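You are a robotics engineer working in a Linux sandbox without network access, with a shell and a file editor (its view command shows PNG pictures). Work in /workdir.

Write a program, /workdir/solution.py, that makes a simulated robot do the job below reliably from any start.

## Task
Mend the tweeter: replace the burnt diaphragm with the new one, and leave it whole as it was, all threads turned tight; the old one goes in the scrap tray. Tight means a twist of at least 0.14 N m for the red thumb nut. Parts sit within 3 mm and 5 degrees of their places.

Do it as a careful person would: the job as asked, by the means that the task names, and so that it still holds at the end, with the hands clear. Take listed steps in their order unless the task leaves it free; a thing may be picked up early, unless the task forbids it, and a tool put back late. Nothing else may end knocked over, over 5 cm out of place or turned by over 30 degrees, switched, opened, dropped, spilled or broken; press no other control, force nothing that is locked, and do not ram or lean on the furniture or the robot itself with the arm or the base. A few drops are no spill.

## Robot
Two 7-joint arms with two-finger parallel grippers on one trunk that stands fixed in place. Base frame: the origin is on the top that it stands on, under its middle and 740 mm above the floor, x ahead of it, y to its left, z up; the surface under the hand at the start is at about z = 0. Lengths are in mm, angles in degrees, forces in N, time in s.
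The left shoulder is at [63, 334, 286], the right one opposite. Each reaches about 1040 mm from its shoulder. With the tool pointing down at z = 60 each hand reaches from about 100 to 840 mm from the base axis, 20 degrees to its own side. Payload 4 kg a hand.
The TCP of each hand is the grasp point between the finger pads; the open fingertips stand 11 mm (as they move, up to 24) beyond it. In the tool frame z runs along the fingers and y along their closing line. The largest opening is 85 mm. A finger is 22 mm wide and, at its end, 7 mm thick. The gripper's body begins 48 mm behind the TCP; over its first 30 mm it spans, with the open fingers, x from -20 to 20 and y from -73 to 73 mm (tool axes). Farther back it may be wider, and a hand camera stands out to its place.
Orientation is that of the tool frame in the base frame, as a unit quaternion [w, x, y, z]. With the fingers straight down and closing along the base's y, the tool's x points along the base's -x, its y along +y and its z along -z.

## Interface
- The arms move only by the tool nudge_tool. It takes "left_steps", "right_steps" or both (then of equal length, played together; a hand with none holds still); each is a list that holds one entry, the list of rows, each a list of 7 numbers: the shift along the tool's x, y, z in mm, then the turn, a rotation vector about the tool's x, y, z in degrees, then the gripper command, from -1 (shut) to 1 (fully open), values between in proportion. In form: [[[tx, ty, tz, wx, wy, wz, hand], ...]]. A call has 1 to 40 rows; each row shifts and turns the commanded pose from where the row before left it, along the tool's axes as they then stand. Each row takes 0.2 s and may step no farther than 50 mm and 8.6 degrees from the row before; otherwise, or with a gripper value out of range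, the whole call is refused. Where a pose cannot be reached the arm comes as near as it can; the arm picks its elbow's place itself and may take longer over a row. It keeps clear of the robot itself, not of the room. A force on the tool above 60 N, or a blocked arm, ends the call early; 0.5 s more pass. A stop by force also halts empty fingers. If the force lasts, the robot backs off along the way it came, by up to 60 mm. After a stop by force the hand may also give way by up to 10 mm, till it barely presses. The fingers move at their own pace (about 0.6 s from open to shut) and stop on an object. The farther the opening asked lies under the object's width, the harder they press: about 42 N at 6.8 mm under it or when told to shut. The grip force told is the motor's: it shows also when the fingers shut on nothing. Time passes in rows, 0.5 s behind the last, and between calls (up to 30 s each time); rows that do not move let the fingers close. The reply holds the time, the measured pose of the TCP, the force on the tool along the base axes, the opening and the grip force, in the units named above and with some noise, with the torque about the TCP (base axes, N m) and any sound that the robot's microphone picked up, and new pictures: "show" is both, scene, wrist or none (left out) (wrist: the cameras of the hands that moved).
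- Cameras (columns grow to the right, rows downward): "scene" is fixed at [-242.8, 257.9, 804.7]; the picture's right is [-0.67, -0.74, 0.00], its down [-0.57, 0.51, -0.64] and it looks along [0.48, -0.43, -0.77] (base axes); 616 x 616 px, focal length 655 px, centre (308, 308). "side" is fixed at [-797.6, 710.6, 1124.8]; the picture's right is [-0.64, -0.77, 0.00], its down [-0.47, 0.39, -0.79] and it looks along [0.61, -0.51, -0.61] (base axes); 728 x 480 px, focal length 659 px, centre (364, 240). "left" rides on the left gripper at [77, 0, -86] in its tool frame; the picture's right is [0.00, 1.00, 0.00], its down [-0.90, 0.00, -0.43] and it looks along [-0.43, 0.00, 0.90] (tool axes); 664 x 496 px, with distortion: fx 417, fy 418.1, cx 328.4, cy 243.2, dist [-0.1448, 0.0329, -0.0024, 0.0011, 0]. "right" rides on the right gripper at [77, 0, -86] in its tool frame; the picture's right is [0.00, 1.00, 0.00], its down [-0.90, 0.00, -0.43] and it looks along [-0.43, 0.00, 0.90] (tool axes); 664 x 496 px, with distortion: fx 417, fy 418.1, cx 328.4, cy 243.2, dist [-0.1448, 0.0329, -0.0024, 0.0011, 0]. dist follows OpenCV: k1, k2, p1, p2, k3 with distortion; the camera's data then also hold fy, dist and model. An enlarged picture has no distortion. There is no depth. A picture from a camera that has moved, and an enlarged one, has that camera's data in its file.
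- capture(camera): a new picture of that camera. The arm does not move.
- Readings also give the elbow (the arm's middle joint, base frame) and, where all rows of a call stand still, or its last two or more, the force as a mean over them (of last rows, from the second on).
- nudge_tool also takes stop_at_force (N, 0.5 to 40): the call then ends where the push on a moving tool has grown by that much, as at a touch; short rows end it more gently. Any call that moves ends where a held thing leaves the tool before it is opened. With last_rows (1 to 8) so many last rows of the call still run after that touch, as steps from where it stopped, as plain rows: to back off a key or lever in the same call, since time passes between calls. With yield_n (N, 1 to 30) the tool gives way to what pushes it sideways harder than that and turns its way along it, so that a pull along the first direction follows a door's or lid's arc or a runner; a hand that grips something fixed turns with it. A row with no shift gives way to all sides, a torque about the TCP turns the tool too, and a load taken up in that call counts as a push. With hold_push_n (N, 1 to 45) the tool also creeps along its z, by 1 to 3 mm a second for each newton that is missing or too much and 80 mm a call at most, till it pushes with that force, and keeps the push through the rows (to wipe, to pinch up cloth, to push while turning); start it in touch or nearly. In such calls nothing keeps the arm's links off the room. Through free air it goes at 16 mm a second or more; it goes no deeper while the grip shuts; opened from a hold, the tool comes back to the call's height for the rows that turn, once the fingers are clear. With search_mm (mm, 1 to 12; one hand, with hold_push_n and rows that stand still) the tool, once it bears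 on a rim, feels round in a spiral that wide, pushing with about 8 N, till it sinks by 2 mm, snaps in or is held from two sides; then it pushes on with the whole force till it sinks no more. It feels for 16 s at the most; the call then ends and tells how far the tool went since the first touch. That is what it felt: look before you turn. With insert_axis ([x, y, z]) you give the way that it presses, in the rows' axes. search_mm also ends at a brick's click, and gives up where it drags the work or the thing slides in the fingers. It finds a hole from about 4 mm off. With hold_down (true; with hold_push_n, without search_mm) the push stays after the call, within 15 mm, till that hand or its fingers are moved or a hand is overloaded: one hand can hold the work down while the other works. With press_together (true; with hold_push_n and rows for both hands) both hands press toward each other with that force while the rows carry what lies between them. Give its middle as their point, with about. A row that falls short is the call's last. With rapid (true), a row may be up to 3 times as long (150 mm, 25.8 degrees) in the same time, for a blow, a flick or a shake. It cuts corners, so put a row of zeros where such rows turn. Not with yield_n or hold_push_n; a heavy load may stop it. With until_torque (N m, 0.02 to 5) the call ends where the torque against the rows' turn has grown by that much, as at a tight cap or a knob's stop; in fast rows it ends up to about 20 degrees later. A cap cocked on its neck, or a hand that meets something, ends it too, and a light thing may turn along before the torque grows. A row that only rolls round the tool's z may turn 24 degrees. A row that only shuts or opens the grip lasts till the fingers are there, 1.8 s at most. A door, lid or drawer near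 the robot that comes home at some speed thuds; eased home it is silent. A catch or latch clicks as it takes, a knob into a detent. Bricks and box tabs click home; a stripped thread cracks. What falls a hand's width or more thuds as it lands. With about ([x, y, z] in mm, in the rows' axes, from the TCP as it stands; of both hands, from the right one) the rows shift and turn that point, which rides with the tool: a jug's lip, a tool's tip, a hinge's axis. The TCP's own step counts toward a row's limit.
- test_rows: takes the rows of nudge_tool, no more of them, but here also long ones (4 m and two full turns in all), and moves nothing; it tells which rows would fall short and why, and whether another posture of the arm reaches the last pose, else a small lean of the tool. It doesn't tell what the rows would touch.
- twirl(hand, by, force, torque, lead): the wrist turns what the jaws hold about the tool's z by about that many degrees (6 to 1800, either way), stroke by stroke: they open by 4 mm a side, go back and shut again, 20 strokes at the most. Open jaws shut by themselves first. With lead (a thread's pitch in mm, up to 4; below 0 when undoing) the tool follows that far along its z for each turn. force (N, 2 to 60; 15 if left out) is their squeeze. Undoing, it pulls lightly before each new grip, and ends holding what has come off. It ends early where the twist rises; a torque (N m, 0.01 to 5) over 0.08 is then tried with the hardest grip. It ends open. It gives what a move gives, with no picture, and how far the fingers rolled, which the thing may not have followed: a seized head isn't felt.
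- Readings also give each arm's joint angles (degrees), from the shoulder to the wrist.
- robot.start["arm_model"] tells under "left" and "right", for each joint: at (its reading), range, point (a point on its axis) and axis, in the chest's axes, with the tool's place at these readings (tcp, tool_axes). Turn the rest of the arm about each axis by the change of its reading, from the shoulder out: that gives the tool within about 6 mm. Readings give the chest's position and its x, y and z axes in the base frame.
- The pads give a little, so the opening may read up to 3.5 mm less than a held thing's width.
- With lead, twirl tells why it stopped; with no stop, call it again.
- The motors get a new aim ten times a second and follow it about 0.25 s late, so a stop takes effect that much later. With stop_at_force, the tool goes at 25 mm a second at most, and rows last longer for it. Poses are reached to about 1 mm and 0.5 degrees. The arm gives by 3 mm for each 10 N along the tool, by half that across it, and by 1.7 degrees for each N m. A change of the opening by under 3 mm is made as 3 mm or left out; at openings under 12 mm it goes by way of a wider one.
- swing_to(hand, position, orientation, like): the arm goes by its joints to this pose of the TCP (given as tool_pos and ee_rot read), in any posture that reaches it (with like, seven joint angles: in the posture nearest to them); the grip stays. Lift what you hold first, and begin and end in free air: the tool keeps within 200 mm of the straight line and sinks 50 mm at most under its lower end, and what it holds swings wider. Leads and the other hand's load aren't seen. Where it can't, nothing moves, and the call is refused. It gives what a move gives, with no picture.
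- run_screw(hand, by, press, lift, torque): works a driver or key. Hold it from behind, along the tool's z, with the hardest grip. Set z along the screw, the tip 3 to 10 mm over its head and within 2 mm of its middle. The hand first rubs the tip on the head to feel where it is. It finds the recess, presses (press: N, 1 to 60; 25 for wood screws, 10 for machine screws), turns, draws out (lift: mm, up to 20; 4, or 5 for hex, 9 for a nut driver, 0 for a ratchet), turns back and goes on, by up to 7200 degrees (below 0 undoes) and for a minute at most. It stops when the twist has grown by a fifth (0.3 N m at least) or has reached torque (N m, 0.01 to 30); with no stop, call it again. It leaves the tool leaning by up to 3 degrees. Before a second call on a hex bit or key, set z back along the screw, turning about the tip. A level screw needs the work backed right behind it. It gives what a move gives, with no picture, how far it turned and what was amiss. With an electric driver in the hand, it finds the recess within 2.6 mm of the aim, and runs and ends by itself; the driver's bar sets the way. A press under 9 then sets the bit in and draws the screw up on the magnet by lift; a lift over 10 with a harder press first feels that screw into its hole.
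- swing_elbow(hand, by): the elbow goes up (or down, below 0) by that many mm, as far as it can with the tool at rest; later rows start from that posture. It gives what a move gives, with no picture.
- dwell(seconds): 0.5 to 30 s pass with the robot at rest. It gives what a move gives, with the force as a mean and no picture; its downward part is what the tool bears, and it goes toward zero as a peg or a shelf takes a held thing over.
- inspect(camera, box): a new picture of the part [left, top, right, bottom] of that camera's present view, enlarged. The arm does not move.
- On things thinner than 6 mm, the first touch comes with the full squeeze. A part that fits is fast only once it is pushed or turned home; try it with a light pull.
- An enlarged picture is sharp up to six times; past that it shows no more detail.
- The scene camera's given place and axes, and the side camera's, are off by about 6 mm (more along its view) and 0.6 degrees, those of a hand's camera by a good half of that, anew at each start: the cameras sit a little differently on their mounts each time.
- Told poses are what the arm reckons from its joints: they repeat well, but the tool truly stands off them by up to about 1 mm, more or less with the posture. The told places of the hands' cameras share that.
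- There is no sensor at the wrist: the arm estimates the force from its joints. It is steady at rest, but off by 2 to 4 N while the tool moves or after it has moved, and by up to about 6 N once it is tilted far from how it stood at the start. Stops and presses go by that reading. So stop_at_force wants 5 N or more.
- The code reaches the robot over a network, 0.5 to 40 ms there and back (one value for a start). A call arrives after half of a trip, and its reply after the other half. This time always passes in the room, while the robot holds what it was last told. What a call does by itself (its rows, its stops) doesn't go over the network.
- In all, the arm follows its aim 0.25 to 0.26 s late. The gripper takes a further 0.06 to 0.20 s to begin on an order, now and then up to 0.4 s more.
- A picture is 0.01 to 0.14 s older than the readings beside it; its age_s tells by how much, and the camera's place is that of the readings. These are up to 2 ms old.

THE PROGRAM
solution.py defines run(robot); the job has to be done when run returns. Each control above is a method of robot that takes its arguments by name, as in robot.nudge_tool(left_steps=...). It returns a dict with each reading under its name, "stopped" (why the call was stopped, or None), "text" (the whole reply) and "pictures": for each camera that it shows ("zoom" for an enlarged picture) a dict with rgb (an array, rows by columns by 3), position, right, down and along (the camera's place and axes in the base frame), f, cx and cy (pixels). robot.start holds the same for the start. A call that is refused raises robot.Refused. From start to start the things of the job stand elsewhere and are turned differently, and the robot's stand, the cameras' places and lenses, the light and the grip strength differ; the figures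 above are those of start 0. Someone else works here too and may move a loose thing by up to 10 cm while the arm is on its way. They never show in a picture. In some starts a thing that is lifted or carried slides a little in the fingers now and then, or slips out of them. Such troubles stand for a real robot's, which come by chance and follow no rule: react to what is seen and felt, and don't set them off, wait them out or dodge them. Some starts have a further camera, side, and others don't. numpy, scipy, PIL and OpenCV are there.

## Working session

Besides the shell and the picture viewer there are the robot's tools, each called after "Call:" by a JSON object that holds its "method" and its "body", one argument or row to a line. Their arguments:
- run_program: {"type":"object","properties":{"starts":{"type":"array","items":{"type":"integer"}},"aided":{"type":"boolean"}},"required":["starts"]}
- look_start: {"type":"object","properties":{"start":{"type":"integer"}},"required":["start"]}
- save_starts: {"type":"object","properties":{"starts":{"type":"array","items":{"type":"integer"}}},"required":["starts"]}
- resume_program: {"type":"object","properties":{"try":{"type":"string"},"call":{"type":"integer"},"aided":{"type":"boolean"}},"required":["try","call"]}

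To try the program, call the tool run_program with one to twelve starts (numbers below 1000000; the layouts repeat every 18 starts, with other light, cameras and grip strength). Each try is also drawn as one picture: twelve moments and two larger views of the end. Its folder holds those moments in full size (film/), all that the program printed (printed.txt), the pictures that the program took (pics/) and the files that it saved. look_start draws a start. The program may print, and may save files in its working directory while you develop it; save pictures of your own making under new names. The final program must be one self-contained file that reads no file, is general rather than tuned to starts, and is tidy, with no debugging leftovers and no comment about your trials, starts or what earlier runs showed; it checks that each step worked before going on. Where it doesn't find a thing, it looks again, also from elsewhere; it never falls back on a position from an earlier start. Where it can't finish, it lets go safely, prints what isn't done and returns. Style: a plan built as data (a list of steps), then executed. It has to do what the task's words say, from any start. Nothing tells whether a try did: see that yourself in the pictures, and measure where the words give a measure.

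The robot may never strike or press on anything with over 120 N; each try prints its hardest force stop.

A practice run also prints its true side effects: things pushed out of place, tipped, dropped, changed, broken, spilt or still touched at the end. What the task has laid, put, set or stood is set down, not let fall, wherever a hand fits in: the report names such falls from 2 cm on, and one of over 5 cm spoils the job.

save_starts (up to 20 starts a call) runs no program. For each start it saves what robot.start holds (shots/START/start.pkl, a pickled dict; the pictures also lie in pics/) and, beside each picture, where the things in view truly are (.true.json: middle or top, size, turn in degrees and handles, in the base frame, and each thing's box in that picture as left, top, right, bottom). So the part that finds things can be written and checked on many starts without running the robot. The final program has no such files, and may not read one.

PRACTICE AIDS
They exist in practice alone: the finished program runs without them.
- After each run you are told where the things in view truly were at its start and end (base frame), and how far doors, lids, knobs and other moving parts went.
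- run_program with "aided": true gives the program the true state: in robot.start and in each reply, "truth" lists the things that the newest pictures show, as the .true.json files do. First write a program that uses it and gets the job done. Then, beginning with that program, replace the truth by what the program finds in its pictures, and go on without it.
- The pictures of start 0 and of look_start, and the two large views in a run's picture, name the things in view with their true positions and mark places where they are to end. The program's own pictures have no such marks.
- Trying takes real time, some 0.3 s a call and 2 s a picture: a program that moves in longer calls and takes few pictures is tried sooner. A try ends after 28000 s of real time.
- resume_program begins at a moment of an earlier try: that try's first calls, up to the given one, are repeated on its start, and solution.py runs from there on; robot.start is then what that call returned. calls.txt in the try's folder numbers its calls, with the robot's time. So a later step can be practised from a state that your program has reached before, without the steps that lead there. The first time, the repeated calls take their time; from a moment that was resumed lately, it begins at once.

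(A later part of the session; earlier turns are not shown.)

```bash
cd /workdir; cat src/e_arm.py src/f_bench.py
```

```text
# ---------------------------------------------------------------- the arms

UPPER_ARM, FOREARM, WRIST = 420.8, 314.4, 309.5
WIDEST = 85.0
DOWN = np.diag([1.0, -1.0, -1.0])


class OutOfReach(Trouble):
    """The arm has no way to get there."""


def tool_axes(azimuth, lean=0.0, up=UP):
    """Fingers against up, the camera on the side of the azimuth; a lean above 0 raises the camera."""
    return turn(tilt_vector(up)) @ turn(UP * azimuth) @ DOWN @ turn((0, lean, 0))


def azimuth_of(tool):
    return yaw_of(tool @ pose(axes=DOWN))


def rolled(tool, angle):
    return tool @ pose(axes=turn(UP * angle))


def fingertip(opening):
    """How far the fingertips stand beyond the TCP."""
    return math.sqrt(57.5 ** 2 - (opening / 2 - 5.5) ** 2) - 33


def hand_points(opening):
    """Points on the outside of the hand, in the tool's frame."""
    half, tip = opening / 2, fingertip(opening)
    finger = [(half, tip), (half + 7, tip), (half + 14, tip - 14), (half + 24, tip - 36), (min(half + 38, 73), -48)]
    points = [(x, side * y, z) for y, z in finger for x in (-11, 0, 11) for side in (-1, 1)]
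    points += [(x, y, -48) for x in (-20, 20) for y in (-30, 0, 30)]
    points += [(x, y, z) for x in (55, 78, 100) for y in (-22, 0, 22) for z in (-70, -115)]
    points += [(85, y, z) for y in (-45, 0, 45) for z in (-150, -200)]
    points += [radius * heading(angle) + UP * z for angle in range(0, 360, 45)
               for radius, z in ((40, -80), (46, -130), (48, -190), (48, -250), (55, -310))]
    return np.array(points, float)


class Arm:
    """One arm with its hand and camera. Rows count from the commanded pose, so that is kept as aim."""

    def __init__(self, robot, side):
        self.robot, self.side = robot, side
        self.sign = 1 if side == "right" else -1
        joints = np.array(robot.start["arm_model"][side]["point"][:2]) + robot.start["chest position"]
        self.shoulder = np.array([*joints[0, :2], joints[1, 2]])
        self.held = self.grip = None
        self.note(robot.start)
        self.aim, self.opening = self.pose, min(self.gap, WIDEST)
        self.lens = robot.start["pictures"].get(side) or robot.capture(camera=side)["pictures"][side]
        camera = View(self.lens)
        self.mount = inverse(self.pose) @ pose(camera.eye, camera.axes)
        self.fix, self.gains, self.calibrated = np.zeros(6), None, False

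    def note(self, reply):
        w, x, y, z = reply[f"{self.side}_ee_rot"]
        self.pose = pose(reply[f"{self.side}_tool_pos"], Rotation.from_quat([x, y, z, w]).as_matrix())
        self.gap = reply[f"{self.side}_finger_gap"]
        if self.held:
            self.held.pose = self.pose @ self.grip
        return reply

    def call(self, control, **arguments):
        try:
            return getattr(self.robot, control)(**arguments)
        except self.robot.Refused as refusal:
            raise Trouble(f"{control} was refused: {refusal}") from None

    def rows(self, goals, step=30.0, swing_step=None):
        rows, here = [], self.aim
        for goal in goals:
            way = goal[:3, 3] - here[:3, 3]
            swing = Rotation.from_matrix(here[:3, :3].T @ goal[:3, :3]).as_rotvec(degrees=True)
            spin = swing_step or (23.9 if np.linalg.norm(way) + np.linalg.norm(swing[:2]) < 1e-5 else 8.0)
            count = math.ceil(max(np.linalg.norm(way) / step, np.linalg.norm(swing) / spin, 1))
            for k in range(count):
                shift = (here[:3, :3] @ turn(swing * k / count)).T @ way / count
                rows.append(np.round([*shift, *swing / count, 2 * self.opening / WIDEST - 1], 4).tolist())
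            here = goal
        return rows

    def move(self, *goals, step=30.0, touch=None):
        """Go through the poses. With touch, stop at that force, and tell whether it came."""
        rows = self.rows(goals, step)
        options = {"stop_at_force": touch} if touch else {}
        for first in range(0, len(rows), 40):
            start = self.aim
            reply = self.note(self.call("nudge_tool", **{f"{self.side}_steps": [rows[first:first + 40]]}, **options))
            for row in rows[first:first + 40]:
                self.aim = self.aim @ pose(row[:3], turn(row[3:6]))
            stopped = reply["stopped"] or ""
            touched = "row's line" in stopped
            short = "out of reach" in reply["text"]
            if touched:
                way = unit(self.aim[:3, 3] - start[:3, 3])
                self.aim = pose(start[:3, 3] + way * (way @ (self.pose[:3, 3] - start[:3, 3])), self.aim[:3, :3])
            elif stopped or short:
                self.aim = self.pose
            if self.held and self.gap < self.held.width - 4:
                part, self.held = self.held, None
                part.lost = True
                raise Trouble(f"the {part.name} slipped out of the fingers")
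            if touched:
                return True
            if stopped or short:
                raise Trouble(f"the {self.side} arm did not get there: {stopped or 'out of reach'}")
        return False

    def reaches(self, *goals):
        """Whether the arm can go through the poses without meeting a limit or the robot itself."""
        goals = goals[::-1][::math.ceil(len(goals) / 38)][::-1]
        rows = self.rows(goals, step=1000, swing_step=180)
        return "fall short" not in self.call("test_rows", **{f"{self.side}_steps": [rows]})["text"]

    def steer(self, goal, **options):
        """Move by as much as the measured pose lies off the goal, which takes out the joints' friction."""
        return self.move(pose(self.aim[:3, 3] + goal[:3, 3] - self.pose[:3, 3], goal[:3, :3]), **options)

    def rise(self, by, **options):
        return self.move(shifted(self.aim, UP * by), **options)

    def roll(self, angle, rise=0.0):
        """Turn about the tool's z, clockwise as seen from above, and rise half way."""
        middle = rolled(self.aim, angle / 2)
        lifted = [shifted(middle, UP * rise)] if rise else []
        self.move(middle, *lifted, shifted(rolled(middle, angle / 2), UP * rise))

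    def free_roll(self, tool, direction):
        """How far the tool can roll that way from this pose without the arm meeting a limit or the robot."""
        return next((angle for angle in (160, 135, 110, 85, 60, 35)
                     if self.reaches(tool, rolled(tool, direction * angle))), 0)

    def set_jaws(self, opening):
        self.opening = float(np.clip(opening, 0, WIDEST))
        self.move(self.aim)

    def swing_to(self, tool):
        """Go by the joints, into the posture with the elbow up."""
        out = apply(tool, -UP * WRIST) - self.shoulder
        span = np.linalg.norm(out)
        elbow = 180 - math.degrees(math.acos((UPPER_ARM ** 2 + FOREARM ** 2 - span ** 2) / (2 * UPPER_ARM * FOREARM)))
        shoulder = math.degrees(math.acos(out[2] / span)
                                - math.acos((UPPER_ARM ** 2 + span ** 2 - FOREARM ** 2) / (2 * UPPER_ARM * span)))
        like = [self.sign * bearing(out), shoulder, 0, elbow, 0, 180 - shoulder - elbow, self.sign * self.twist(tool)]
        x, y, z, w = Rotation.from_matrix(tool[:3, :3]).as_quat()
        reply = self.note(self.call("swing_to", hand=self.side, position=tool[:3, 3].tolist(),
                                    orientation=[float(q) for q in (w, x, y, z)], like=[float(q) for q in like]))
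        self.aim = self.pose if reply["stopped"] else tool

    def twirl(self, **arguments):
        reply = self.note(self.call("twirl", hand=self.side, **arguments))
        self.aim, self.opening = self.pose, self.gap
        return reply

    def outward(self, point):
        """The azimuth from the shoulder to that point; with the camera there, the wrist is in mid range."""
        return bearing(point - self.shoulder)

    def twist(self, tool):
        return wrap(azimuth_of(tool) - self.outward(tool[:3, 3]))

    def strain(self, tool):
        """By how much the pose lies outside the arm's easy reach."""
        out = apply(tool, -UP * WRIST) - self.shoulder
        span = np.linalg.norm(out)
        return max(0.0, 262 - span, span - 708, 200 - np.linalg.norm(out[:2]))

    def path(self, goal, bow):
        """Poses on the way to the goal, which bows forward by that much; the wrist keeps off its limits."""
        start = self.aim
        way = goal[:3, 3] - start[:3, 3]
        twists = self.twist(start), self.twist(goal)
        slants = tilt_vector(-start[:3, 2]), tilt_vector(-goal[:3, 2])
        swing = abs(twists[1] - twists[0]) + np.linalg.norm(slants[1] - slants[0])
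        poses = []
        for done in np.linspace(0, 1, 1 + math.ceil(max((np.linalg.norm(way) + 3 * bow) / 22, swing / 6.5, 1))):
            point = start[:3, 3] + done * way + heading(0) * bow * math.sin(math.pi * done)
            azimuth = self.outward(point) + twists[0] + done * (twists[1] - twists[0])
            poses.append(pose(point, turn(slants[0] + done * (slants[1] - slants[0])) @ tool_axes(azimuth)))
        return poses

    def held_lean(self):
        """The lean of the tool at which the held part stands upright."""
        return math.degrees(math.atan2(self.grip[0, 2], -self.grip[2, 2]))

    def body(self, opening=None):
        """Points on the hand and on what it holds, in the tool's frame."""
        points = hand_points(self.gap if opening is None else opening)
        return np.vstack([points, apply(self.grip, self.held.shape.rims[::12])]) if self.held else points

    def camera(self, tool):
        """The camera's view at that pose of the tool, for projecting."""
        right, down, along, position = (tool @ self.mount)[:3].T
        return View({**self.lens, "position": position, "right": right, "down": down, "along": along}, self.fix)

    def look(self):
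        picture = self.call("capture", camera=self.side)["pictures"][self.side]
        if self.gains is None:
            self.gains = white_balance(picture)
        return View(picture, self.fix, self.gains)

    def zoom(self, point, radius):
        camera = self.camera(self.pose)
        half = np.minimum(max(radius * camera.scale(point), 42) * np.array([4 / 3, 1]), camera.size / 2 - 2)
        middle = np.clip(camera.project(point), half, camera.size - half)
        corners = [int(k) for k in (*(middle - half), *(middle + half))]
        picture = self.call("inspect", camera=self.side, box=corners)["pictures"]["zoom"]
        return View(picture, self.fix, np.ones(3) if self.gains is None else self.gains)


# ---------------------------------------------------------------- the bench

TALLEST = 270.0


def distance_in(mask):
    """How far each cell lies inside the mask."""
    return cv2.distanceTransform(mask.astype(np.uint8), cv2.DIST_L2, 5).clip(0, 1000) * CELL


def grown(heights, by):
    return cv2.dilate(heights, band(0, by).astype(np.uint8))


class Bench:
    """What is known of the table top and of the things on it. Ground not seen as bare counts as tall."""

    def __init__(self, shoulders):
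        self.parts = make_parts()
        self.tweeter = self.tray = None
        self.bare = np.zeros(CELLS.shape[:2], bool)
        self.low = np.zeros(CELLS.shape[:2], bool)
        self.robot = np.zeros(CELLS.shape[:2], np.float32)
        for middle, radius, height in [((0, 0), 80, 125), ((0, 0), 40, 900)] + [(s, 65, 900) for s in shoulders]:
            self.robot[within(middle, radius)] = height

    def add(self, view):
        near = within(view.eye, 450)
        self.bare |= near & (from_above(view, "table", 0) > 0.5)
        self.low |= near & (from_above(view, "slate", 8) > 0.5)

    def seat_of(self, part):
        return self.tweeter @ upright(part.seat[0], 0, part.seat[1])

    def put_tweeter(self, place):
        """Note where the tweeter stands, and with it all that sits on it."""
        old, self.tweeter = self.tweeter, levelled(place, 0)
        for part in self.parts.values():
            if part.seated:
                part.pose = self.seat_of(part) if old is None else self.tweeter @ inverse(old) @ part.pose

    def assembly(self):
        seated = [part for part in self.parts.values() if part.seated]
        return Shape("any", *MAGNET.columns, *(c for part in seated for c in part.shape.columns_at(*part.seat)))

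    def solids(self, but=()):
        """The (shape, pose) pairs of the magnet and of the parts whose place is known."""
        parts = [(p.shape, p.pose) for p in self.parts.values() if p.pose is not None and not p.lost and p not in but]
        return parts + ([] if self.tweeter is None else [(MAGNET, self.tweeter)])

    def tray_edge(self):
        """How far each cell lies outside the tray."""
        local = (CELLS - self.tray[:2, 3]) @ self.tray[:2, :2]
        return (abs(local) - TRAY_SIZE[:2] / 2).max(-1)

    def heights(self, but=()):
        for shape, place in self.solids():
            self.low |= within(place[:2, 3], shape.radius + (35 if shape is MAGNET else 15))
        if self.tray is not None:
            self.low |= self.tray_edge() < 15
        unknown = distance_in(~(self.bare | self.low))
        heights = np.clip(3 * (unknown - 6), 0, TALLEST)
        if self.tray is not None:
            edge = self.tray_edge()
            heights[edge < 0] = np.where(edge[edge < 0] > -6, TRAY_SIZE[2], 4)
        for shape, place in self.solids(but):
            slope = math.sin(math.radians(tilt(place)))
            for x, z0, z1, _, outer in shape.layers:
                ends = apply(place, [(x, 0, z0), (x, 0, z1)])
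                spot = within(ends.mean(0), outer + slope * (z1 - z0) / 2)
                heights[spot] = np.maximum(heights[spot], ends[:, 2].max() + slope * outer)
        return heights

    def crowding(self, but=()):
        """A function that tells how badly some points run into, or come close to, what stands on the table."""
        tight = np.maximum(self.heights(but), self.robot)
        loose = [grown(tight, by) for by in (5, 14)]

        def crowding(points):
            cells, total = cell_of(points), 0.0
            for heights, weight in zip([tight] + loose, (8.0, 2.0, 0.6)):
                depths = np.clip(heights[cells] + 0.5 - points[:, 2], 0, 30)
                total += weight * (depths.max() + 0.05 * depths.sum())
            return total
        return crowding

    def free_spots(self, room, but=()):
        """Bare spots with that much room round them, the handiest first."""
        clear = cv2.morphologyEx(self.bare.astype(np.uint8), cv2.MORPH_CLOSE, np.ones((3, 3))) > 0
        space = distance_in(clear & (self.heights(but) + grown(self.robot, 90) == 0))
        margin = np.minimum(distance_in(self.bare | self.low), 110)
        cost = np.linalg.norm(CELLS - self.tweeter[:2, 3], axis=-1) - 0.8 * margin + 6 * np.maximum(room + 12 - space, 0)
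        fits = (space >= room)[::3, ::3]
        return CELLS[::3, ::3][fits][np.argsort(cost[::3, ::3][fits])]
```

```bash
cd /workdir; head -c 29000 src/g_job.py
```

```text
# ---------------------------------------------------------------- moving, looking, picking and placing

HOVER = 45.0
FAR_VIEW, NEAR_VIEW = 440.0, 185.0
LEAST_LEAN, MOST_LEAN = -32.0, 66.0


class Worker:
    """The robot's basic skills. One arm works at a time while the other is parked."""

    def __init__(self, robot):
        self.robot = robot
        self.arms = [Arm(robot, "left"), Arm(robot, "right")]
        self.arm = self.main = None
        self.bench = Bench([arm.shoulder for arm in self.arms])
        self.parts = self.bench.parts
        self.tweeter_lost = self.swapped = False

    def arm_for(self, point):
        return min(self.arms, key=lambda arm: abs(np.linalg.norm((point - arm.shoulder)[:2]) - 430))

    def other(self, arm):
        return self.arms[arm is self.arms[0]]

    def arm_to_take(self, point):
        """The main arm, unless the point is too far for it or too close by the other arm."""
        own, others = (np.linalg.norm((point - arm.shoulder)[:2]) for arm in (self.main, self.other(self.main)))
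        suits = own < others or (own < 790 and others > 170)
        return self.main if suits != self.swapped else self.other(self.main)

    def use(self, arm, point):
        """Park the other arm, turned farther aside if the work lies close by it."""
        if arm is not self.arm:
            idle = self.other(arm)
            aside = 60 if np.linalg.norm((point - idle.shoulder)[:2]) < 380 else 25
            for each, azimuth, z in ((idle, -idle.sign * aside, 450), (arm, arm.sign * 25, 380)):
                each.opening = WIDEST
                goal = pose((*(each.shoulder + 300 * heading(azimuth))[:2], z), tool_axes(azimuth))
                if each is self.arm:
                    self.travel(pose((*(each.shoulder + 330 * heading(each.sign * 25))[:2], 345), tool_axes(each.sign * 25)))
                each.rise(max(0.0, 345 - each.aim[2, 3]))
                each.swing_to(goal)
            self.arm = arm
        if self.main and self.bench.tweeter is not None and not arm.calibrated:
            self.calibrate_on(self.bench.tweeter, self.bench.assembly())

    def calibrate_on(self, place, shape):
        """Look at the tweeter from several sides, which tells its place and the camera's true mounting."""
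        arm, sightings = self.arm, []
        for twists in (None, (0,), (100, 80, 60), (-100, -80, -60)):
            top = apply(place, UP * shape.height)
            if twists is None:
                self.overview(top)
            else:
                self.face(top, NEAR_VIEW, twists)
            view = arm.zoom(top, 76)
            shifts = layered(grid(11, 1), unit(view.eye - top), np.arange(-12, 13, 4))
            place = sweep(shape, place, [view], shifts, range(-8, 9, 2) if not sightings else (-1, 0, 1))
            place, match = refine(shape, place, [view], (5, 5, 8, 0.5, 0.5, 3))
            sightings.append((view, place))
            fix, place, miss = calibrate(sightings)
            if match < (0.5 if shape is NUT_PAIR else 0.35) or miss > 6:
                return False
            arm.fix = fix
            self.bench.put_tweeter(place)
            self.bench.add(arm.look())
        arm.calibrated = True
        return True

    def ranked(self, options, opening, hover=0.0, but=()):
        """The tool poses of the (pose, cost) options, the handiest first, by reach and by room for the hand."""
        arm, crowding, points = self.arm, self.bench.crowding(but), hand_points(opening)
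        costs = []
        for tool, own in options:
            twist, strain = abs(arm.twist(tool)), max(arm.strain(tool), arm.strain(shifted(tool, UP * hover)))
            costs.append(own + 4 * strain + 0.06 * twist + 2 * max(0.0, twist - 125) + crowding(apply(tool, points)))
        return [options[k][0] for k in np.argsort(costs) if costs[k] < min(costs) + 100]

    def route(self, goal, *beyond):
        """Poses that lead to the goal, no higher than it takes to clear what stands on the way; None if there are none."""
        arm = self.arm
        points, heights = arm.body(), self.bench.heights()
        fingers = points[:, 2] > -50
        floor = np.maximum(grown(heights, 15) + 10, HOVER - 3)
        for bow in (0, 50, 110):
            path, lifts = arm.path(goal, bow), []
            for tool in path:
                world = apply(tool, points)
                needed = np.where(fingers, floor[cell_of(world)], heights[cell_of(world)]) - world[:, 2]
                lifts.append(max(0.0, min(needed.max(), TALLEST + 50 - tool[2, 3])))
            lifts = [max(lifts[max(k - 1, 0):k + 2]) for k in range(len(lifts))]
            poses = [shifted(tool, UP * lift) for tool, lift in zip(path, lifts)]
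            poses = poses[0 if lifts[0] else 1:] + ([goal] if lifts[-1] else [])
            if arm.reaches(*poses, *beyond):
                return poses
        return None

    def approach(self, options, opening, hover=0.0, but=()):
        """Go to hover over the handiest option that the arm can get to, and return its tool pose."""
        tools = self.ranked(options, opening, hover, but)
        for rank in (0, 1, 2, 3, 5, 7, 10, 14, 20, 28, 40):
            route = rank < len(tools) and self.route(shifted(tools[rank], UP * hover), tools[rank])
            if route:
                self.arm.move(*route)
                return tools[rank]
        raise OutOfReach(f"the {self.arm.side} arm finds no way there")

    def travel(self, goal):
        self.approach([(goal, 0)], self.arm.opening)

    def face(self, point, distance, twists=range(-120, 121, 20), lean=0.0, first=None):
        """Aim the hand's camera at the point from that far, and from another side than the first view."""
        arm, options = self.arm, []
        outward = arm.outward(point)
        for twist in twists:
            for slant in (0, 12, -12, 24, -24):
                axes = tool_axes(outward + twist, lean, turn(heading(outward - 90) * slant) @ UP)
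                tool = pose(point - axes @ apply(arm.mount, distance * unit(np.array([0, -0.08, 1]))), axes)
                parallax = 90 if first is None else between(first.eye - point, (tool @ arm.mount)[:3, 3] - point)
                options.append((tool, 0.4 * abs(slant) + 2 * max(0.0, 32 - parallax)))
        if not arm.held:
            arm.opening = WIDEST
        self.approach(options, arm.opening)

    def overview(self, point):
        self.face(np.array([*point[:2], 0.0]), FAR_VIEW, lean=25)
        view = self.arm.look()
        self.bench.add(view)
        return view

    def two_views(self, point, radius):
        """Close pictures of the point from two sides."""
        self.face(point, NEAR_VIEW)
        first = self.arm.zoom(point, radius)
        self.face(point, NEAR_VIEW, first=first)
        return [first, self.arm.zoom(point, radius)]

    def fixed_views(self):
        cameras = [name for name in ("scene", "side") if name in self.robot.start["pictures"]]
        pictures = [self.robot.capture(camera=name)["pictures"][name] for name in cameras]
        return [View(picture, gains=white_balance(picture)) for picture in pictures]

    def search(self, spot, hint):
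        """Yield the poses that spot sees: first from over the hint, then where the fixed cameras point, then all round."""
        def lookouts():
            if hint is not None:
                yield hint
            sightings = [sighting for view in self.fixed_views() for sighting in spot(view)]
            yield from (place[:3, 3] for _, place in sorted(sightings, key=lambda sighting: -sighting[0])[:3])
            middle = self.arm.aim[:3, 3] if hint is None else hint
            yield from (middle + reach * heading(angle) for reach in (120, 300) for angle in range(0, 360, 60))

        tried = []
        for point in lookouts():
            if point[0] < 80 or not 150 < np.linalg.norm((point - self.arm.shoulder)[:2]) < 900:
                continue
            try:
                view = self.overview(point)
            except Trouble:
                continue
            tall = distance_in(~(self.bench.bare | self.bench.low))
            for _, place in sorted(spot(view), key=lambda sighting: -sighting[0]):
                if tall[cell_of(place[:3, 3])] < 75 and sum(apart(place, other) < 15 for other in tried) < 2:
                    tried.append(place)
                    yield place

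    def find_tweeter_again(self):
        bench, shape = self.bench, self.bench.assembly()
        self.use(self.main, bench.tweeter[:3, 3])
        for place in self.search(spot_magnet, bench.tweeter[:3, 3]):
            bench.put_tweeter(upright(*place[:2, 3], 0, yaw_of(bench.tweeter)))
            views = self.two_views(apply(place, UP * PLATE), 85)
            place = sweep(shape, bench.tweeter, views, grid(14, 0.8))
            place = sweep(shape, place, views, grid(1.6, 0.8), np.arange(-180, 180, 1.5))
            place, match = refine(shape, place, views, (3, 3, 0.5, 0, 0, 3))
            if match > 0.42:
                bench.put_tweeter(place)
                self.tweeter_lost = False
                return
        raise Trouble("the tweeter is nowhere to be seen")

    def find_tray(self, hint=None):
        for place in self.search(spot_tray, hint):
            self.bench.tray = place
            return
        raise Trouble("the scrap tray is nowhere to be seen")

    def spotter(self, part):
        """A function that spots the part in a view, and no like part that is known to lie elsewhere."""
        twins = [other.pose for other in self.parts.values() if other is not part and other.shape is part.shape
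                 and not other.lost]

        def spot(view):
            sightings = spot_part(view, part.shape, 0) + [
                sighting for sighting in spot_part(view, part.shape, PLATE + 10)
                if apart(sighting[1], self.bench.tweeter) < MAGNET.radius + 10]
            sights = [(twin[:3, 3], view.project(apply(twin, UP * 8))) for twin in twins]
            return [(score, place) for score, place in sightings if all(
                np.linalg.norm(view.project(apply(place, UP * 8)) - pixel) > 12 * view.scale(at) for at, pixel in sights)]
        return spot

    def examine(self, part, point):
        """Work out from two sides how the part lies near that point, if it does."""
        point = np.array([*point[:2], max(point[2], min(self.bench.heights([part])[cell_of(point)], 90)) + 8])
        views = self.two_views(point, part.shape.radius + 38)
        others = self.bench.solids(but=[part])
        place, match = fit_lying(part.shape, point, views, others)
        if match < 0.85 * part.match:
            return False
        lowest = apply(place, part.shape.rims)[:, 2].min()
        part.pose = levelled(place, 0 if lowest < 2 else place[2, 3]) if tilt(place) < 4 else place
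        part.lost = False
        return True

    def find(self, part):
        for place in self.search(self.spotter(part), None if part.pose is None else part.middle):
            self.bench.low |= within(place[:2, 3], part.shape.radius + 15)
            self.use(self.arm_to_take(place[:3, 3]), place[:3, 3])
            if self.examine(part, place[:3, 3]):
                return
        raise Trouble(f"the {part.name} is nowhere to be seen")

    def measure(self, part, reach=9.0):
        """Fit the part where it is believed to lie, from where the hand is. Returns its pose, or None."""
        view = self.arm.zoom(part.middle, part.shape.radius + reach + 6)
        others = self.bench.solids(but=[part])
        place = sweep(part.shape, part.pose, [view], grid(reach, 0.6), (0,) if part.shape.round else range(-6, 7, 2), others)
        place, match = refine(part.shape, place, [view], (3, 3, 0.1, 0.1, 0.1, 3), others=others)
        return place if match >= part.match else None

    def grasps(self, part):
        """The (tool pose, cost) options for taking the part as it lies."""
        axis, slant = part.pose[:3, 2], tilt(part.pose)
        outward, yaw = self.arm.outward(part.middle), yaw_of(part.pose)
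        azimuths, leans, up = outward + np.arange(-135, 136, 15), (0, 8, -8, 16, -16, 24, -24, 32), UP
        low = apply(part.pose, UP * part.grip_height)
        if slant < 45:
            up = axis
            if not part.shape.round:
                azimuths = (yaw + 90, yaw - 90)
            elif part.seated:
                azimuths = (outward,) if part.shape is NUT else (yaw, yaw + 180)
        else:
            bottom = apply(part.pose, part.shape.rims)[:, 2].min()
            low = np.array([*part.middle[:2], max(bottom + 2.5, part.middle[2] - 12)])
            if slant < 160:
                azimuths = (bearing(axis), bearing(axis) + 180)
            leans = (LEAST_LEAN, -24, -16, -8, 0, 8, 16)
        options = []
        for azimuth in azimuths:
            for lean in (0,) if part.seated else leans:
                axes = tool_axes(azimuth, lean, up)
                pad = low + up * 11 * (math.cos(math.radians(lean)) + abs(math.sin(math.radians(lean))))
                tool = pose(pad - axes[:, 2] * (fingertip(part.width) - 11), axes)
                held_lean = math.degrees(math.atan2(axis @ axes[:, 0], -axis @ axes[:, 2]))
                beyond = max(0.0, held_lean - MOST_LEAN, LEAST_LEAN - held_lean)
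                options.append((tool, 1.5 * (abs(lean) if slant < 45 else beyond)))
        return options

    def reach_for(self, part):
        """Bring the open fingers round the part, after a last look at it."""
        opening = part.width + (12 if part.shape is NUT else 16)
        for attempt in range(5):
            if part.seated and attempt > 2:
                part.seated, part.lost = False, True
            if part.seated and self.tweeter_lost:
                self.find_tweeter_again()
            if part.lost:
                self.find(part)
            self.use(self.main if part.seated else self.arm_to_take(part.middle), part.middle)
            arm = self.arm
            arm.opening = opening
            tool = self.approach(self.grasps(part), opening, HOVER, but=[part])
            place = self.measure(part)
            if place is not None and (part.seated or apart(place, part.pose) < 7):
                break
            self.tweeter_lost |= part.seated
            part.lost = not part.seated
        else:
            raise Trouble(f"the {part.name} can't be made out")
        if part.seated:
            spin = 0 if part.shape.round else wrap(yaw_of(place) - yaw_of(self.bench.tweeter), 180)
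            self.bench.put_tweeter(shifted(self.bench.tweeter @ upright(0, 0, 0, spin), place[:3, 3] - part.pose[:3, 3]))
        part.pose = place
        tool = min((option for option, _ in self.grasps(part)), key=lambda option: np.linalg.norm((option - tool)[:3, :3]))
        if arm.move(shifted(tool, UP * 7), step=5, touch=8) or arm.steer(tool, step=3.5, touch=8):
            if arm.pose[2, 3] > tool[2, 3] + 2.5:
                part.lost = not part.seated
                raise Trouble(f"the fingers met something on their way to the {part.name}")
        return tool

    def close_on(self, part, squeeze=7.0):
        self.arm.set_jaws(part.width - squeeze)
        if not part.width - 3.5 < self.arm.gap < part.width + 2.5:
            self.tweeter_lost |= part.seated
            part.lost = not part.seated
            raise Trouble(f"the jaws did not close on the {part.name}")

    def hold(self, part):
        """Note that the part now goes with the hand; the jaws have centred and squared it."""
        arm = self.arm
        grip = inverse(arm.pose) @ part.pose
        middle = apply(grip, UP * part.shape.height / 2) * (1, 0, 1)
        axis = unit(grip[:3, 2] * (1, 0, 1))
        axes = turn(np.degrees(np.cross(grip[:3, 2], axis))) @ grip[:3, :3]
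        arm.held, arm.grip = part, pose(middle - axis * part.shape.height / 2, axes)
        part.seated = False

    def pick(self, part):
        self.reach_for(part)
        self.close_on(part)
        rise = part.engagement + 6 if part.seated else 10
        self.hold(part)
        self.arm.rise(rise, step=8)

    def check_grip(self):
        """See how the part now lies between the fingers, as it may have slid along them or swung."""
        arm, part = self.arm, self.arm.held
        view = arm.zoom(part.middle, part.shape.radius + 10)
        frame, spin = arm.pose[:3, :3], 0 if part.shape.round else 3
        yaws = (0,) if part.shape.round else range(-9, 10, 3)
        place = sweep(part.shape, part.pose, [view], np.arange(-9, 9.1, 0.5)[:, None] * frame[:, 0], yaws)
        fits = [(*refine(part.shape, place, [view], (3, 1, 0.1, 0.1, 0.1, spin), frame), 0.0)]
        for pitch in range(-24, 25, 6):
            axes = turn(frame[:, 1] * pitch) @ part.pose[:3, :3]
            place = pose(part.middle - axes[:, 2] * part.shape.height / 2, axes)
            place = sweep(part.shape, place, [view], grid(9, 0.6, frame[:, 0], frame[:, 2]), yaws)
            fits.append((*refine(part.shape, place, [view], (4, 1, 4, 0.1, 6 if pitch else 0.1, spin), frame),
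                         0.1 if pitch else 0.05))
        place, match, _ = max(fits, key=lambda fit: fit[1] - fit[2])
        if match < 0.85 * part.match:
            raise Trouble(f"the {part.name} can't be made out between the fingers")
        arm.grip = inverse(arm.pose) @ place
        part.pose = place

    def tool_over(self, point, azimuth, lean):
        """The tool's pose at which the held part's middle is over the point and its lowest edge at the point's height."""
        arm = self.arm
        carried = pose(axes=tool_axes(azimuth, lean)) @ arm.grip
        middle = apply(carried, UP * arm.held.shape.height / 2)
        lowest = apply(carried, arm.held.shape.rims)[:, 2].min()
        return pose(point - (*middle[:2], lowest), tool_axes(azimuth, lean))

    def lower(self, tool, beyond=4.0):
        """Sink straight down to that pose and on till something bears. Returns how far above the pose that was."""
        arm = self.arm
        if not arm.move(shifted(arm.aim, UP * (tool[2, 3] - beyond - arm.pose[2, 3])), step=2, touch=5):
            return -math.inf
        return arm.pose[2, 3] - tool[2, 3]

    def let_go(self):
        arm, part = self.arm, self.arm.held
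        arm.held = None
        arm.set_jaws(part.width + 12)
        arm.rise(HOVER, step=15)
        return part

    def set_down(self, options, support):
        """Lower the held part by the handiest of the options, and let go once it rests."""
        arm, part = self.arm, self.arm.held
        tool = self.approach(options, part.width + 12, HOVER - 2, but=[part])
        touched = arm.move(shifted(tool, UP * 8), step=5, touch=6)
        early = arm.pose[2, 3] - tool[2, 3] if touched else self.lower(tool, beyond=9)
        if not -8 < early < 12:
            self.bench.bare[within(part.middle, part.shape.radius)] = False
            arm.rise(HOVER)
            raise Trouble(f"the {part.name} found no rest there")
        self.let_go()
        self.swapped = False
        part.lost = tilt(part.pose) > 20 or abs(early) > 3
        if not part.lost:
            part.pose = levelled(part.pose, support)

    def set_aside(self):
        """Put the held part on a bare spot, upright or as near to that as the wrist allows."""
        arm, part = self.arm, self.arm.held
        wanted = arm.held_lean()
        lean = next((float(np.clip(angle, LEAST_LEAN, MOST_LEAN)) for angle, slack in (
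            (wanted, 28), (wanted - math.copysign(90, wanted), 6), (wrap(wanted + 180), 30))
            if LEAST_LEAN - slack <= angle <= MOST_LEAN + slack), 0.0)
        room = 70 if abs(wanted) > 45 else part.shape.radius + (20 if part.shape is NUT else 14)
        spots = [spot for spot in self.bench.free_spots(room, but=[part])
                 if all(290 < np.linalg.norm(spot - each.shoulder[:2]) < 640 for each in (arm, self.main))]
        if not spots:
            self.overview(self.bench.tweeter[:3, 3])
            raise Trouble(f"no room to put the {part.name} down")
        self.set_down([(self.tool_over(np.array([*spot, 0]), arm.outward(np.array([*spot, 0])) + twist, lean), 0.3 * rank)
                       for rank, spot in enumerate(spots[:40:4]) for twist in range(-120, 121, 20)], 0)

    def recover(self, trouble):
        """After trouble: put down what is held, open the fingers and draw back."""
        arm = self.arm
        if arm is None:
            return
        self.swapped ^= isinstance(trouble, OutOfReach) and not arm.held
        for _ in range(4):
            try:
                if arm.held:
                    arm.rise(max(0.0, min(arm.held.engagement, 100 - arm.held.pose[2, 3])), step=8)
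                    self.set_aside()
                else:
                    arm.set_jaws(max(arm.opening, arm.gap + 10))
                    arm.rise(max(0.0, min(HOVER, 160 - arm.aim[2, 3])), step=15)
                return
            except Trouble as further:
                print(f"  {further}")
```

```bash
cd /workdir; tail -c +29001 src/g_job.py; cat src/h_steps.py src/z_dev.py
```

```text
# ---------------------------------------------------------------- the steps of the repair

THREAD = 6.0 * 360  # the turn that takes a nut from its seat to the end of its stud; the pitch is 1 mm
TIGHT = 0.28  # N m, twice the least that counts as tight


class Repair(Worker):
    """The steps. Each may be run again after trouble, and goes on from how things then stand."""

    def find_tweeter(self):
        sightings = [sighting for view in self.fixed_views() for sighting in spot_tweeter(view)]
        hint = max(sightings, key=lambda sighting: sighting[0])[1][:3, 3] if sightings else None
        ahead = np.array([350.0, 0, 0])
        self.use(self.arm_for(ahead if hint is None else hint), ahead if hint is None else hint)
        for place in self.search(spot_tweeter, hint):
            self.use(self.arm_for(place[:3, 3]), place[:3, 3])
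            if self.calibrate_on(place, NUT_PAIR):
                self.main = self.arm
                return
        raise Trouble("the tweeter is nowhere to be seen")

    def find_the_rest(self):
        new = self.parts["new diaphragm"]
        self.find_tray()
        for place in self.search(self.spotter(new), None):
            new.pose, new.lost = place, True
            return
        raise Trouble("the new diaphragm is nowhere to be seen")

    def pulls_free(self):
        """Pull lightly on the gripped nut, and tell whether it follows."""
        arm = self.arm
        start = arm.aim
        arm.move(shifted(arm.aim, UP * 3.6))
        free = arm.aim[2, 3] - arm.pose[2, 3] < 1.6
        if not free:
            arm.move(start)
        return free

    def stroke_ends(self, tool):
        """The least and the most twist of the wrist at that pose over a nut."""
        ends = -self.arm.free_roll(tool, 1), self.arm.free_roll(tool, -1)
        if ends[1] - ends[0] < 60:
            raise Trouble("the wrist has no room to turn the nut")
        return ends

    def regrip(self, nut, twist):
        self.arm.set_jaws(nut.width + 8)
        self.arm.roll(self.arm.twist(self.arm.aim) - twist)
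        self.close_on(nut)

    def unscrew(self, name):
        nut = self.parts[name]
        if nut.seated:
            tool = self.reach_for(nut)
            arm = self.arm
            arm.move(tool)
            least, most = self.stroke_ends(tool)
            self.close_on(nut, squeeze=nut.width)
            turned = 360 * (nut.pose[2, 3] - NUT_SEAT)
            while True:
                angle = most - arm.twist(arm.aim)
                if turned < THREAD:
                    angle = min(angle, THREAD + 90 - turned)
                rise = np.clip(THREAD - turned, 0, angle) / 360
                arm.roll(-angle, rise)
                turned += angle
                nut.pose = shifted(nut.pose, UP * rise)
                if turned > THREAD - 250 and self.pulls_free():
                    break
                if turned > 2 * THREAD:
                    raise Trouble(f"the {name} doesn't come off")
                self.regrip(nut, least)
            nut.pose = shifted(nut.pose, UP * 3.6)
            self.hold(nut)
            arm.rise(10, step=8)
            self.set_aside()
        self.clear_away(nut)

    def take_off(self, name):
        part = self.parts[name]
        if part.seated:
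            self.pick(part)
            self.set_aside()
        self.clear_away(part)

    def clear_away(self, part):
        """Make sure that the part lies on the table, out of the way of the work on the tweeter."""
        for _ in range(3):
            if part.lost:
                self.find(part)
            if apart(part.pose, self.bench.tweeter) > MAGNET.radius and part.middle[2] < 45:
                return
            self.pick(part)
            self.set_aside()
        raise Trouble(f"the {part.name} is still on the tweeter")

    def in_tray(self, part):
        return self.bench.tray_edge()[cell_of(part.middle)] < -20 and part.middle[2] < TRAY_SIZE[2] + 5

    def scrap(self, name):
        part, bench = self.parts[name], self.bench
        if part.lost:
            self.find(part)
            self.find_tray(bench.tray[:3, 3])
        if self.in_tray(part):
            return
        self.pick(part)
        arm = self.arm
        for _ in range(3):
            options = [(self.tool_over(apply(bench.tray, (x, y, 4)), arm.outward(bench.tray[:3, 3]) + twist,
                                       arm.held_lean() + lean), abs(lean) + 0.3 * math.hypot(x, y))
                       for x in (-24, -12, 0, 12, 24) for y in (-12, 0, 12) for twist in range(-90, 91, 15)
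                       for lean in (0, -8, -16, -24, 8, 16)]
            tool = self.approach(options, part.width + 12, 95, but=[part])
            sightings = spot_tray(arm.look())
            if not sightings:
                self.set_aside()
                self.find_tray(bench.tray[:3, 3])
                raise Trouble("the scrap tray had been moved")
            moved = apart(bench.tray, sightings[0][1]) > 9 or abs(wrap(yaw_of(inverse(bench.tray) @ sightings[0][1]), 180)) > 12
            if not moved:
                break
            bench.tray = sightings[0][1]
        self.set_down([(tool, 0)], 4)
        place = self.measure(part, reach=14)
        part.lost = place is None
        if part.lost:
            raise Trouble(f"the {name} is not where it was put")
        part.pose = place
        if not self.in_tray(part):
            raise Trouble(f"the {name} is not in the tray")

    def pick_upright(self, part):
        """End with the part held level in the main hand, by way of the table if it lies awkwardly."""
        for _ in range(6):
            self.pick(part)
            if self.arm is self.main and abs(self.arm.held_lean()) < 5:
                return
            self.set_aside()
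        raise Trouble(f"the {part.name} won't stand upright")

    def line_up(self, part, azimuth, z):
        """Look past the held part at what it goes onto. Returns the tool's pose for the part's underside at z there."""
        arm, bench = self.arm, self.bench

        def goal():
            spin = 0 if part.shape.round else wrap(
                yaw_of(bench.tweeter) - yaw_of(pose(axes=tool_axes(azimuth, arm.held_lean())) @ arm.grip), 180)
            return self.tool_over(np.array([*bench.seat_of(part)[:2, 3], z]), azimuth + spin, arm.held_lean())

        back, rise = {NUT: (4, 30), COVER: (60, 72)}.get(part.shape, (48, 48))
        self.travel(shifted(goal(), UP * rise - back * heading(azimuth)))
        self.check_grip()
        if abs(arm.held_lean()) > 10:
            raise Trouble(f"the {part.name} has turned between the fingers")
        seat = apply(bench.seat_of(part), UP * 5)
        view = arm.zoom(seat, {NUT: 22, COVER: 66}.get(part.shape, 42))
        others, spin = [(part.shape, part.pose)], 0 if part.shape.round else 3
        place = sweep(part.mate, bench.tweeter, [view], grid(8, 0.5), np.arange(-2 * spin, 2 * spin + 1), others)
        place, match = refine(part.mate, place, [view], (3, 3, 0.1, 0, 0, spin), others=others)
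        if match < 0.45:
            self.tweeter_lost = True
            raise Trouble(f"the seat of the {part.name} is not where it was")
        bench.put_tweeter(place)
        return goal()

    def land(self, tool, engagement):
        """Come down on that pose in short steps, each aimed anew. Returns how far above it the part bears."""
        self.arm.move(pose((*tool[:2, 3], self.arm.aim[2, 3]), tool[:3, :3]))
        for above in (12, 7.5, 4.5, 2):
            if self.arm.steer(shifted(tool, UP * (engagement + above)), step=4, touch=6):
                return self.arm.pose[2, 3] - tool[2, 3]
        return self.lower(tool)

    def put_on(self, name):
        part = self.parts[name]
        if self.tweeter_lost:
            self.find_tweeter_again()
        if not part.seated:
            self.pick_upright(part)
            arm = self.arm
            seat = self.bench.seat_of(part)
            yaw = yaw_of(seat) + (0 if part.shape.round else 90)
            options = [(self.tool_over(seat[:3, 3], yaw + side, 0), 0) for side in (0, 180)]
            azimuth = azimuth_of(self.approach(options, part.width + 12, 75, but=[part]))
            for miss in ((0, 0), (1, 0), (-1, 0), (0, 1), (0, -1)):
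                tool = self.line_up(part, azimuth, part.seat[1])
                if abs(self.land(tool @ pose((*miss, 0)), part.engagement)) < 2.8:
                    break
                arm.move(shifted(arm.aim, UP * (tool[2, 3] + part.engagement + 8 - arm.aim[2, 3])), step=8)
            else:
                self.tweeter_lost = True
                raise Trouble(f"the {name} doesn't go into its seat")
            self.let_go()
        self.check_seated(part)

    def check_seated(self, part):
        seat, others = self.bench.seat_of(part), self.bench.solids(but=[part])
        views = self.two_views(apply(seat, UP * part.shape.height), part.shape.radius + 8)
        place = sweep(part.shape, seat, views, layered(grid(3, 0.6), UP, np.arange(-1, 7)), others=others)
        place, match = refine(part.shape, place, views, (3, 3, 3, 5, 5, 0 if part.shape.round else 3), others=others)
        seen = match > 0.85 * part.match
        if seen and apart(place, seat) < 2.2 and abs(place[2, 3] - seat[2, 3]) < 1.6 and tilt(place) < 3:
            part.pose, part.seated, part.lost = levelled(place, seat[2, 3]), True, False
            return
        part.pose, part.seated, part.lost = place, False, not seen
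        raise Trouble(f"the {part.name} is not down in its seat")

    def start_thread(self, nut):
        """Set the nut on its stud and turn it till the thread holds. Returns the ends of the wrist's stroke."""
        self.pick_upright(nut)
        arm = self.arm
        top = np.array([*self.bench.seat_of(nut)[:2, 3], NUT_SEAT + THREAD / 360])
        tool = self.tool_over(top, arm.outward(top), 0)
        self.travel(shifted(tool, UP * 30))
        least, most = self.stroke_ends(tool)
        for miss in ((0, 0), (0.9, 0), (-0.9, 0), (0, 0.9), (0, -0.9)):
            tool = self.line_up(nut, arm.outward(top) + most, top[2])
            early = self.land(tool @ pose((*miss, 0)), 2)
            if abs(early) < 3.5:
                stud = upright(*nut.pose[:2, 3])
                start = pose((*arm.aim[:2, 3], tool[2, 3] - 1), arm.aim[:3, :3])
                arm.move(*(stud @ upright(0, 0, -angle / 360, -angle) @ inverse(stud) @ start
                           for angle in np.linspace(0, most - least, math.ceil((most - least) / 7.9) + 1)))
                if not self.pulls_free():
                    arm.held = None
                    nut.seated = True
                    nut.pose = shifted(self.bench.seat_of(nut), UP * (THREAD - (most - least)) / 360)
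                    return least, most
            arm.rise(14, step=8)
        self.tweeter_lost = True
        raise Trouble(f"the {nut.name} doesn't catch on its thread")

    def screw_on(self, name):
        nut = self.parts[name]
        if self.tweeter_lost:
            self.find_tweeter_again()
        if nut.seated:
            least, most = self.stroke_ends(self.reach_for(nut))
        else:
            least, most = self.start_thread(nut)
        arm = self.arm
        arm.set_jaws(nut.width + 8)
        tool, _ = self.grasps(nut)[0]
        arm.move(pose(tool[:3, 3], tool_axes(azimuth_of(arm.aim))))
        while nut.pose[2, 3] > NUT_SEAT + 0.25:
            angle = min(most - least, 360 * (nut.pose[2, 3] - NUT_SEAT - 0.2))
            self.regrip(nut, max(least + angle, min(most, angle + 60)))
            arm.roll(angle, -angle / 360)
            nut.pose = shifted(nut.pose, -UP * angle / 360)
        stops = 0
        for _ in range(5):
            reply = arm.twirl(by=400, force=20, torque=TIGHT, lead=1)
            stops = stops + 1 if "torque asked for" in reply["text"] else 0
            if stops == 2:
                break
            arm.move(shifted(arm.aim, UP * max(0.0, tool[2, 3] - THREAD / 360 - arm.aim[2, 3])))
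        else:
            raise Trouble(f"the {name} doesn't come tight")
        arm.opening = nut.width + 12
        arm.rise(HOVER, step=15)
        try:
            self.check_seated(nut)
        finally:
            nut.seated, nut.lost = True, False

    def check_scrap(self, name):
        part = self.parts[name]
        self.find_tray(self.bench.tray[:3, 3])
        if not any(self.bench.tray_edge()[cell_of(place[:3, 3])] < -20 for _, place in spot_part(self.arm.look(), part.shape, 4)):
            part.lost = True
            self.scrap(name)

    def draw_back(self):
        self.overview(self.bench.tweeter[:3, 3])


Step = namedtuple("Step", "title action arguments")

PLAN = [
    Step("find the tweeter", Repair.find_tweeter, ()),
    Step("find the scrap tray and the new diaphragm", Repair.find_the_rest, ()),
    Step("take off the first nut", Repair.unscrew, ("first nut",)),
    Step("take off the second nut", Repair.unscrew, ("second nut",)),
    Step("take off the cover", Repair.take_off, ("cover",)),
    Step("take off the clamp ring", Repair.take_off, ("clamp ring",)),
    Step("put the burnt diaphragm in the scrap tray", Repair.scrap, ("burnt diaphragm",)),
    Step("seat the new diaphragm", Repair.put_on, ("new diaphragm",)),
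    Step("put the clamp ring back", Repair.put_on, ("clamp ring",)),
    Step("put the cover back", Repair.put_on, ("cover",)),
    Step("screw the first nut tight", Repair.screw_on, ("first nut",)),
    Step("screw the second nut tight", Repair.screw_on, ("second nut",)),
    Step("see that the burnt diaphragm is still in the tray", Repair.check_scrap, ("burnt diaphragm",)),
    Step("draw the hand back", Repair.draw_back, ()),
]
ATTEMPTS = 6


def carry_out(repair, step):
    for _ in range(ATTEMPTS):
        try:
            if repair.arm and repair.arm.held:
                raise Trouble(f"the {repair.arm.held.name} is still in the hand")
            step.action(repair, *step.arguments)
            return True
        except Trouble as trouble:
            print(f"  {trouble}")
            repair.recover(trouble)
    return False


def run(robot):
    repair = Repair(robot)
    for number, step in enumerate(PLAN):
        print(f"{number + 1}. {step.title}")
        if not carry_out(repair, step):
            print("Not done: " + "; ".join(left.title for left in PLAN[number:]) + ".")
            return
    print("The tweeter is mended.")


# ================================================================ DEV ONLY
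import time as _time, traceback as _tb, sys as _sys, builtins as _b
np.set_printoptions(precision=1, suppress=True, linewidth=220)
_LOG = open("log.txt", "w", buffering=1)
_S = {"t": 0.0, "truth": {}, "n": 0, "brief": [], "pic": 0}
def _log(*a): _b.print("%6.1f #%d" % (_S["t"], _S["n"]), *a, file=_LOG)
def print(*a):
    _log("**", *a); _S["brief"].append("%.0f " % _S["t"] + " ".join(map(str, a)))
def _p(m): return "None" if m is None else "%s yaw %.1f tilt %.1f" % (m[:3, 3].round(2).tolist(), yaw_of(m), tilt(m))
def _true(*names):
    for k, v in _S["truth"].items():
        if any(n in k for n in names):
            for t in v: _log("      TRUE", k, t.get("centre", t.get("top")), t.get("yaw"), t.get("tilt"), t.get("foot_top_z"))
class _Spy:
    def __init__(s, robot): s.r = robot; s.start = robot.start; s.Refused = robot.Refused
    def __getattr__(s, name):
        def f(**k):
            _S["n"] += 1
            o = getattr(s.r, name)(**k)
            _S["t"] = o.get("time", _S["t"])
            d = {}
            for t in o.get("truth") or (): d.setdefault(t["name"], []).append(t)
            _S["truth"].update(d)
            h = k.get("hand") or ("left" if "left_steps" in k else "right" if "right_steps" in k else None)
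            x = [l[:150] for l in o["text"].split("\n") if not l.startswith(("left_", "right_", "chest", "time", "stops so")) and "allow a turn" not in l and "row's line" not in l]
            if h and name != "test_rows":
                q = o[h + "_joint angles"]; rows = k.get(h + "_steps", [[]])[0]
                _log("   ", name[:5], h[0], len(rows), o[h + "_tool_pos"], "F", o[h + "_wrist_force"], "g", o[h + "_finger_gap"], o[h + "_grip_force"], "q", [round(a) for a in q], "TOUCH" if "row's line" in (o["stopped"] or "") else "", x or "")
            elif name == "test_rows" and "short" in o["text"]: _log("    test", o["text"][:160])
            elif o.get("pictures"): _log("    pic", name, k)
            return o
        return f
def _wrap(owner, name, before=None, after=None):
    g = globals(); f = g[name] if owner is None else getattr(owner, name)
    def w(*a, **k):
        t = _time.process_time()
        if before: before(*a, **k)
        r = f(*a, **k)
        if after: after(r, *a, **k)
        return r
    if owner is None: g[name] = w
    else: setattr(owner, name, w)
_NAMES = {id(v): k for k, v in globals().items() if isinstance(v, Shape)}
_depth = [0]
def _ref(r, shape, *a, **k):
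    if _depth[0] > 1: _depth[0] -= 1
    if _depth[0] != 1: _log("  refine", _NAMES.get(id(shape), "mate"), _p(r[0]), "match %.2f" % r[1])
_wrap(None, "refine", after=_ref)
def _fl0(*a, **k): _depth[0] = 1
def _fl1(r, shape, middle, *a): _depth[0] = 0; _log("  lying", _NAMES.get(id(shape)), "from", middle, _p(r[0]), "match %.2f" % r[1])
_wrap(None, "fit_lying", _fl0, _fl1)
_wrap(None, "calibrate", after=lambda r, s: _log("  calib", r[0].round(2).tolist(), _p(r[1]), "miss %.1f" % r[2]))
for _n in ("spot_tweeter", "spot_tray", "spot_magnet", "spot_part"):
    _wrap(None, _n, after=lambda r, *a, _n=_n: _log("  " + _n, [("%.2f" % s, p[:3, 3].round().tolist(), round(yaw_of(p))) for s, p in r]))
_KEY = {"first nut": "nut", "second nut": "nut", "cover": "cover", "clamp ring": "ring", "burnt diaphragm": "burnt", "new diaphragm": "new"}
for _n in ("measure", "examine", "check_seated"):
    _wrap(Repair, _n, lambda s, part, *a, _n=_n, **k: _log(" >" + _n, part.name, _p(part.pose)), lambda r, s, part, *a, **k: _true(_KEY[part.name]))
for _n in ("reach_for", "find", "pick_upright"):
    _wrap(Repair, _n, lambda s, part, *a, _n=_n, **k: _log(" >" + _n, part.name))
_wrap(Repair, "check_grip", lambda s: (_depth.__setitem__(0, 3), _log(" >check_grip", _p(s.arm.grip @ pose(axes=DOWN)), "at", _p(s.arm.held.pose))), lambda r, s: (_depth.__setitem__(0, 0), _log("  grip", _p(s.arm.grip @ pose(axes=DOWN)), "lean %.1f" % s.arm.held_lean(), "at", _p(s.arm.held.pose)), _true(_KEY[s.arm.held.name])))
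_wrap(Repair, "recover", lambda *a: _depth.__setitem__(0, 0))
_wrap(Repair, "line_up", after=lambda r, s, part, *a: (_log("  line_up", r[:3, 3].round(2).tolist(), "az %.1f" % azimuth_of(r)), _true("magnet", _KEY[part.name])))
_wrap(Repair, "land", after=lambda r, *a: print("    land %.2f" % r))
_wrap(Repair, "lower", after=lambda r, *a, **k: _log("  lower %.2f" % r))
_wrap(Repair, "pulls_free", after=lambda r, s: _log("  pull", r))
_wrap(Repair, "stroke_ends", after=lambda r, *a: _log("  ends", r))
_wrap(Repair, "set_aside", lambda s: _log(" >set_aside"))
_wrap(Repair, "approach", after=lambda g, s, *a, **k: _log("  approach", s.arm.side, g[:3, 3], "twist %.0f lean %.0f" % (s.arm.twist(g), tilt(g @ pose(axes=DOWN)))))
_wrap(Repair, "let_go", lambda s: _log("  let_go", s.arm.held.name, _p(s.arm.held.pose)))
def _map(s, name):
    h = np.maximum(s.bench.heights(), s.bench.robot)
    im = cv2.applyColorMap(np.uint8(np.clip(h, 0, 255)), cv2.COLORMAP_JET); im[(h == 0) & s.bench.bare] = (150, 180, 200); im[(h == 0) & ~s.bench.bare] = (120, 120, 120)
    cv2.imwrite(name, im[::-1, ::-1])
_run = run
def run(robot):
    t0 = _time.time(); keep = []
    _wrap(Repair, "__init__", after=lambda r, s, *a: keep.append(s))
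    _wrap(Repair, "set_aside", after=lambda r, s: _map(s, "map.png"))
    try: _run(_Spy(robot))
    except Exception: print(_tb.format_exc()[-900:])
    _b.print("\n".join(l for l in _S["brief"] if not l.split()[1].endswith(".") or l is _S["brief"][-1])[-1500:])
    _b.print("sim %.0f wall %.0f cpu %.0f calls %d" % (_S["t"], _time.time() - t0, _time.process_time(), _S["n"]))
```

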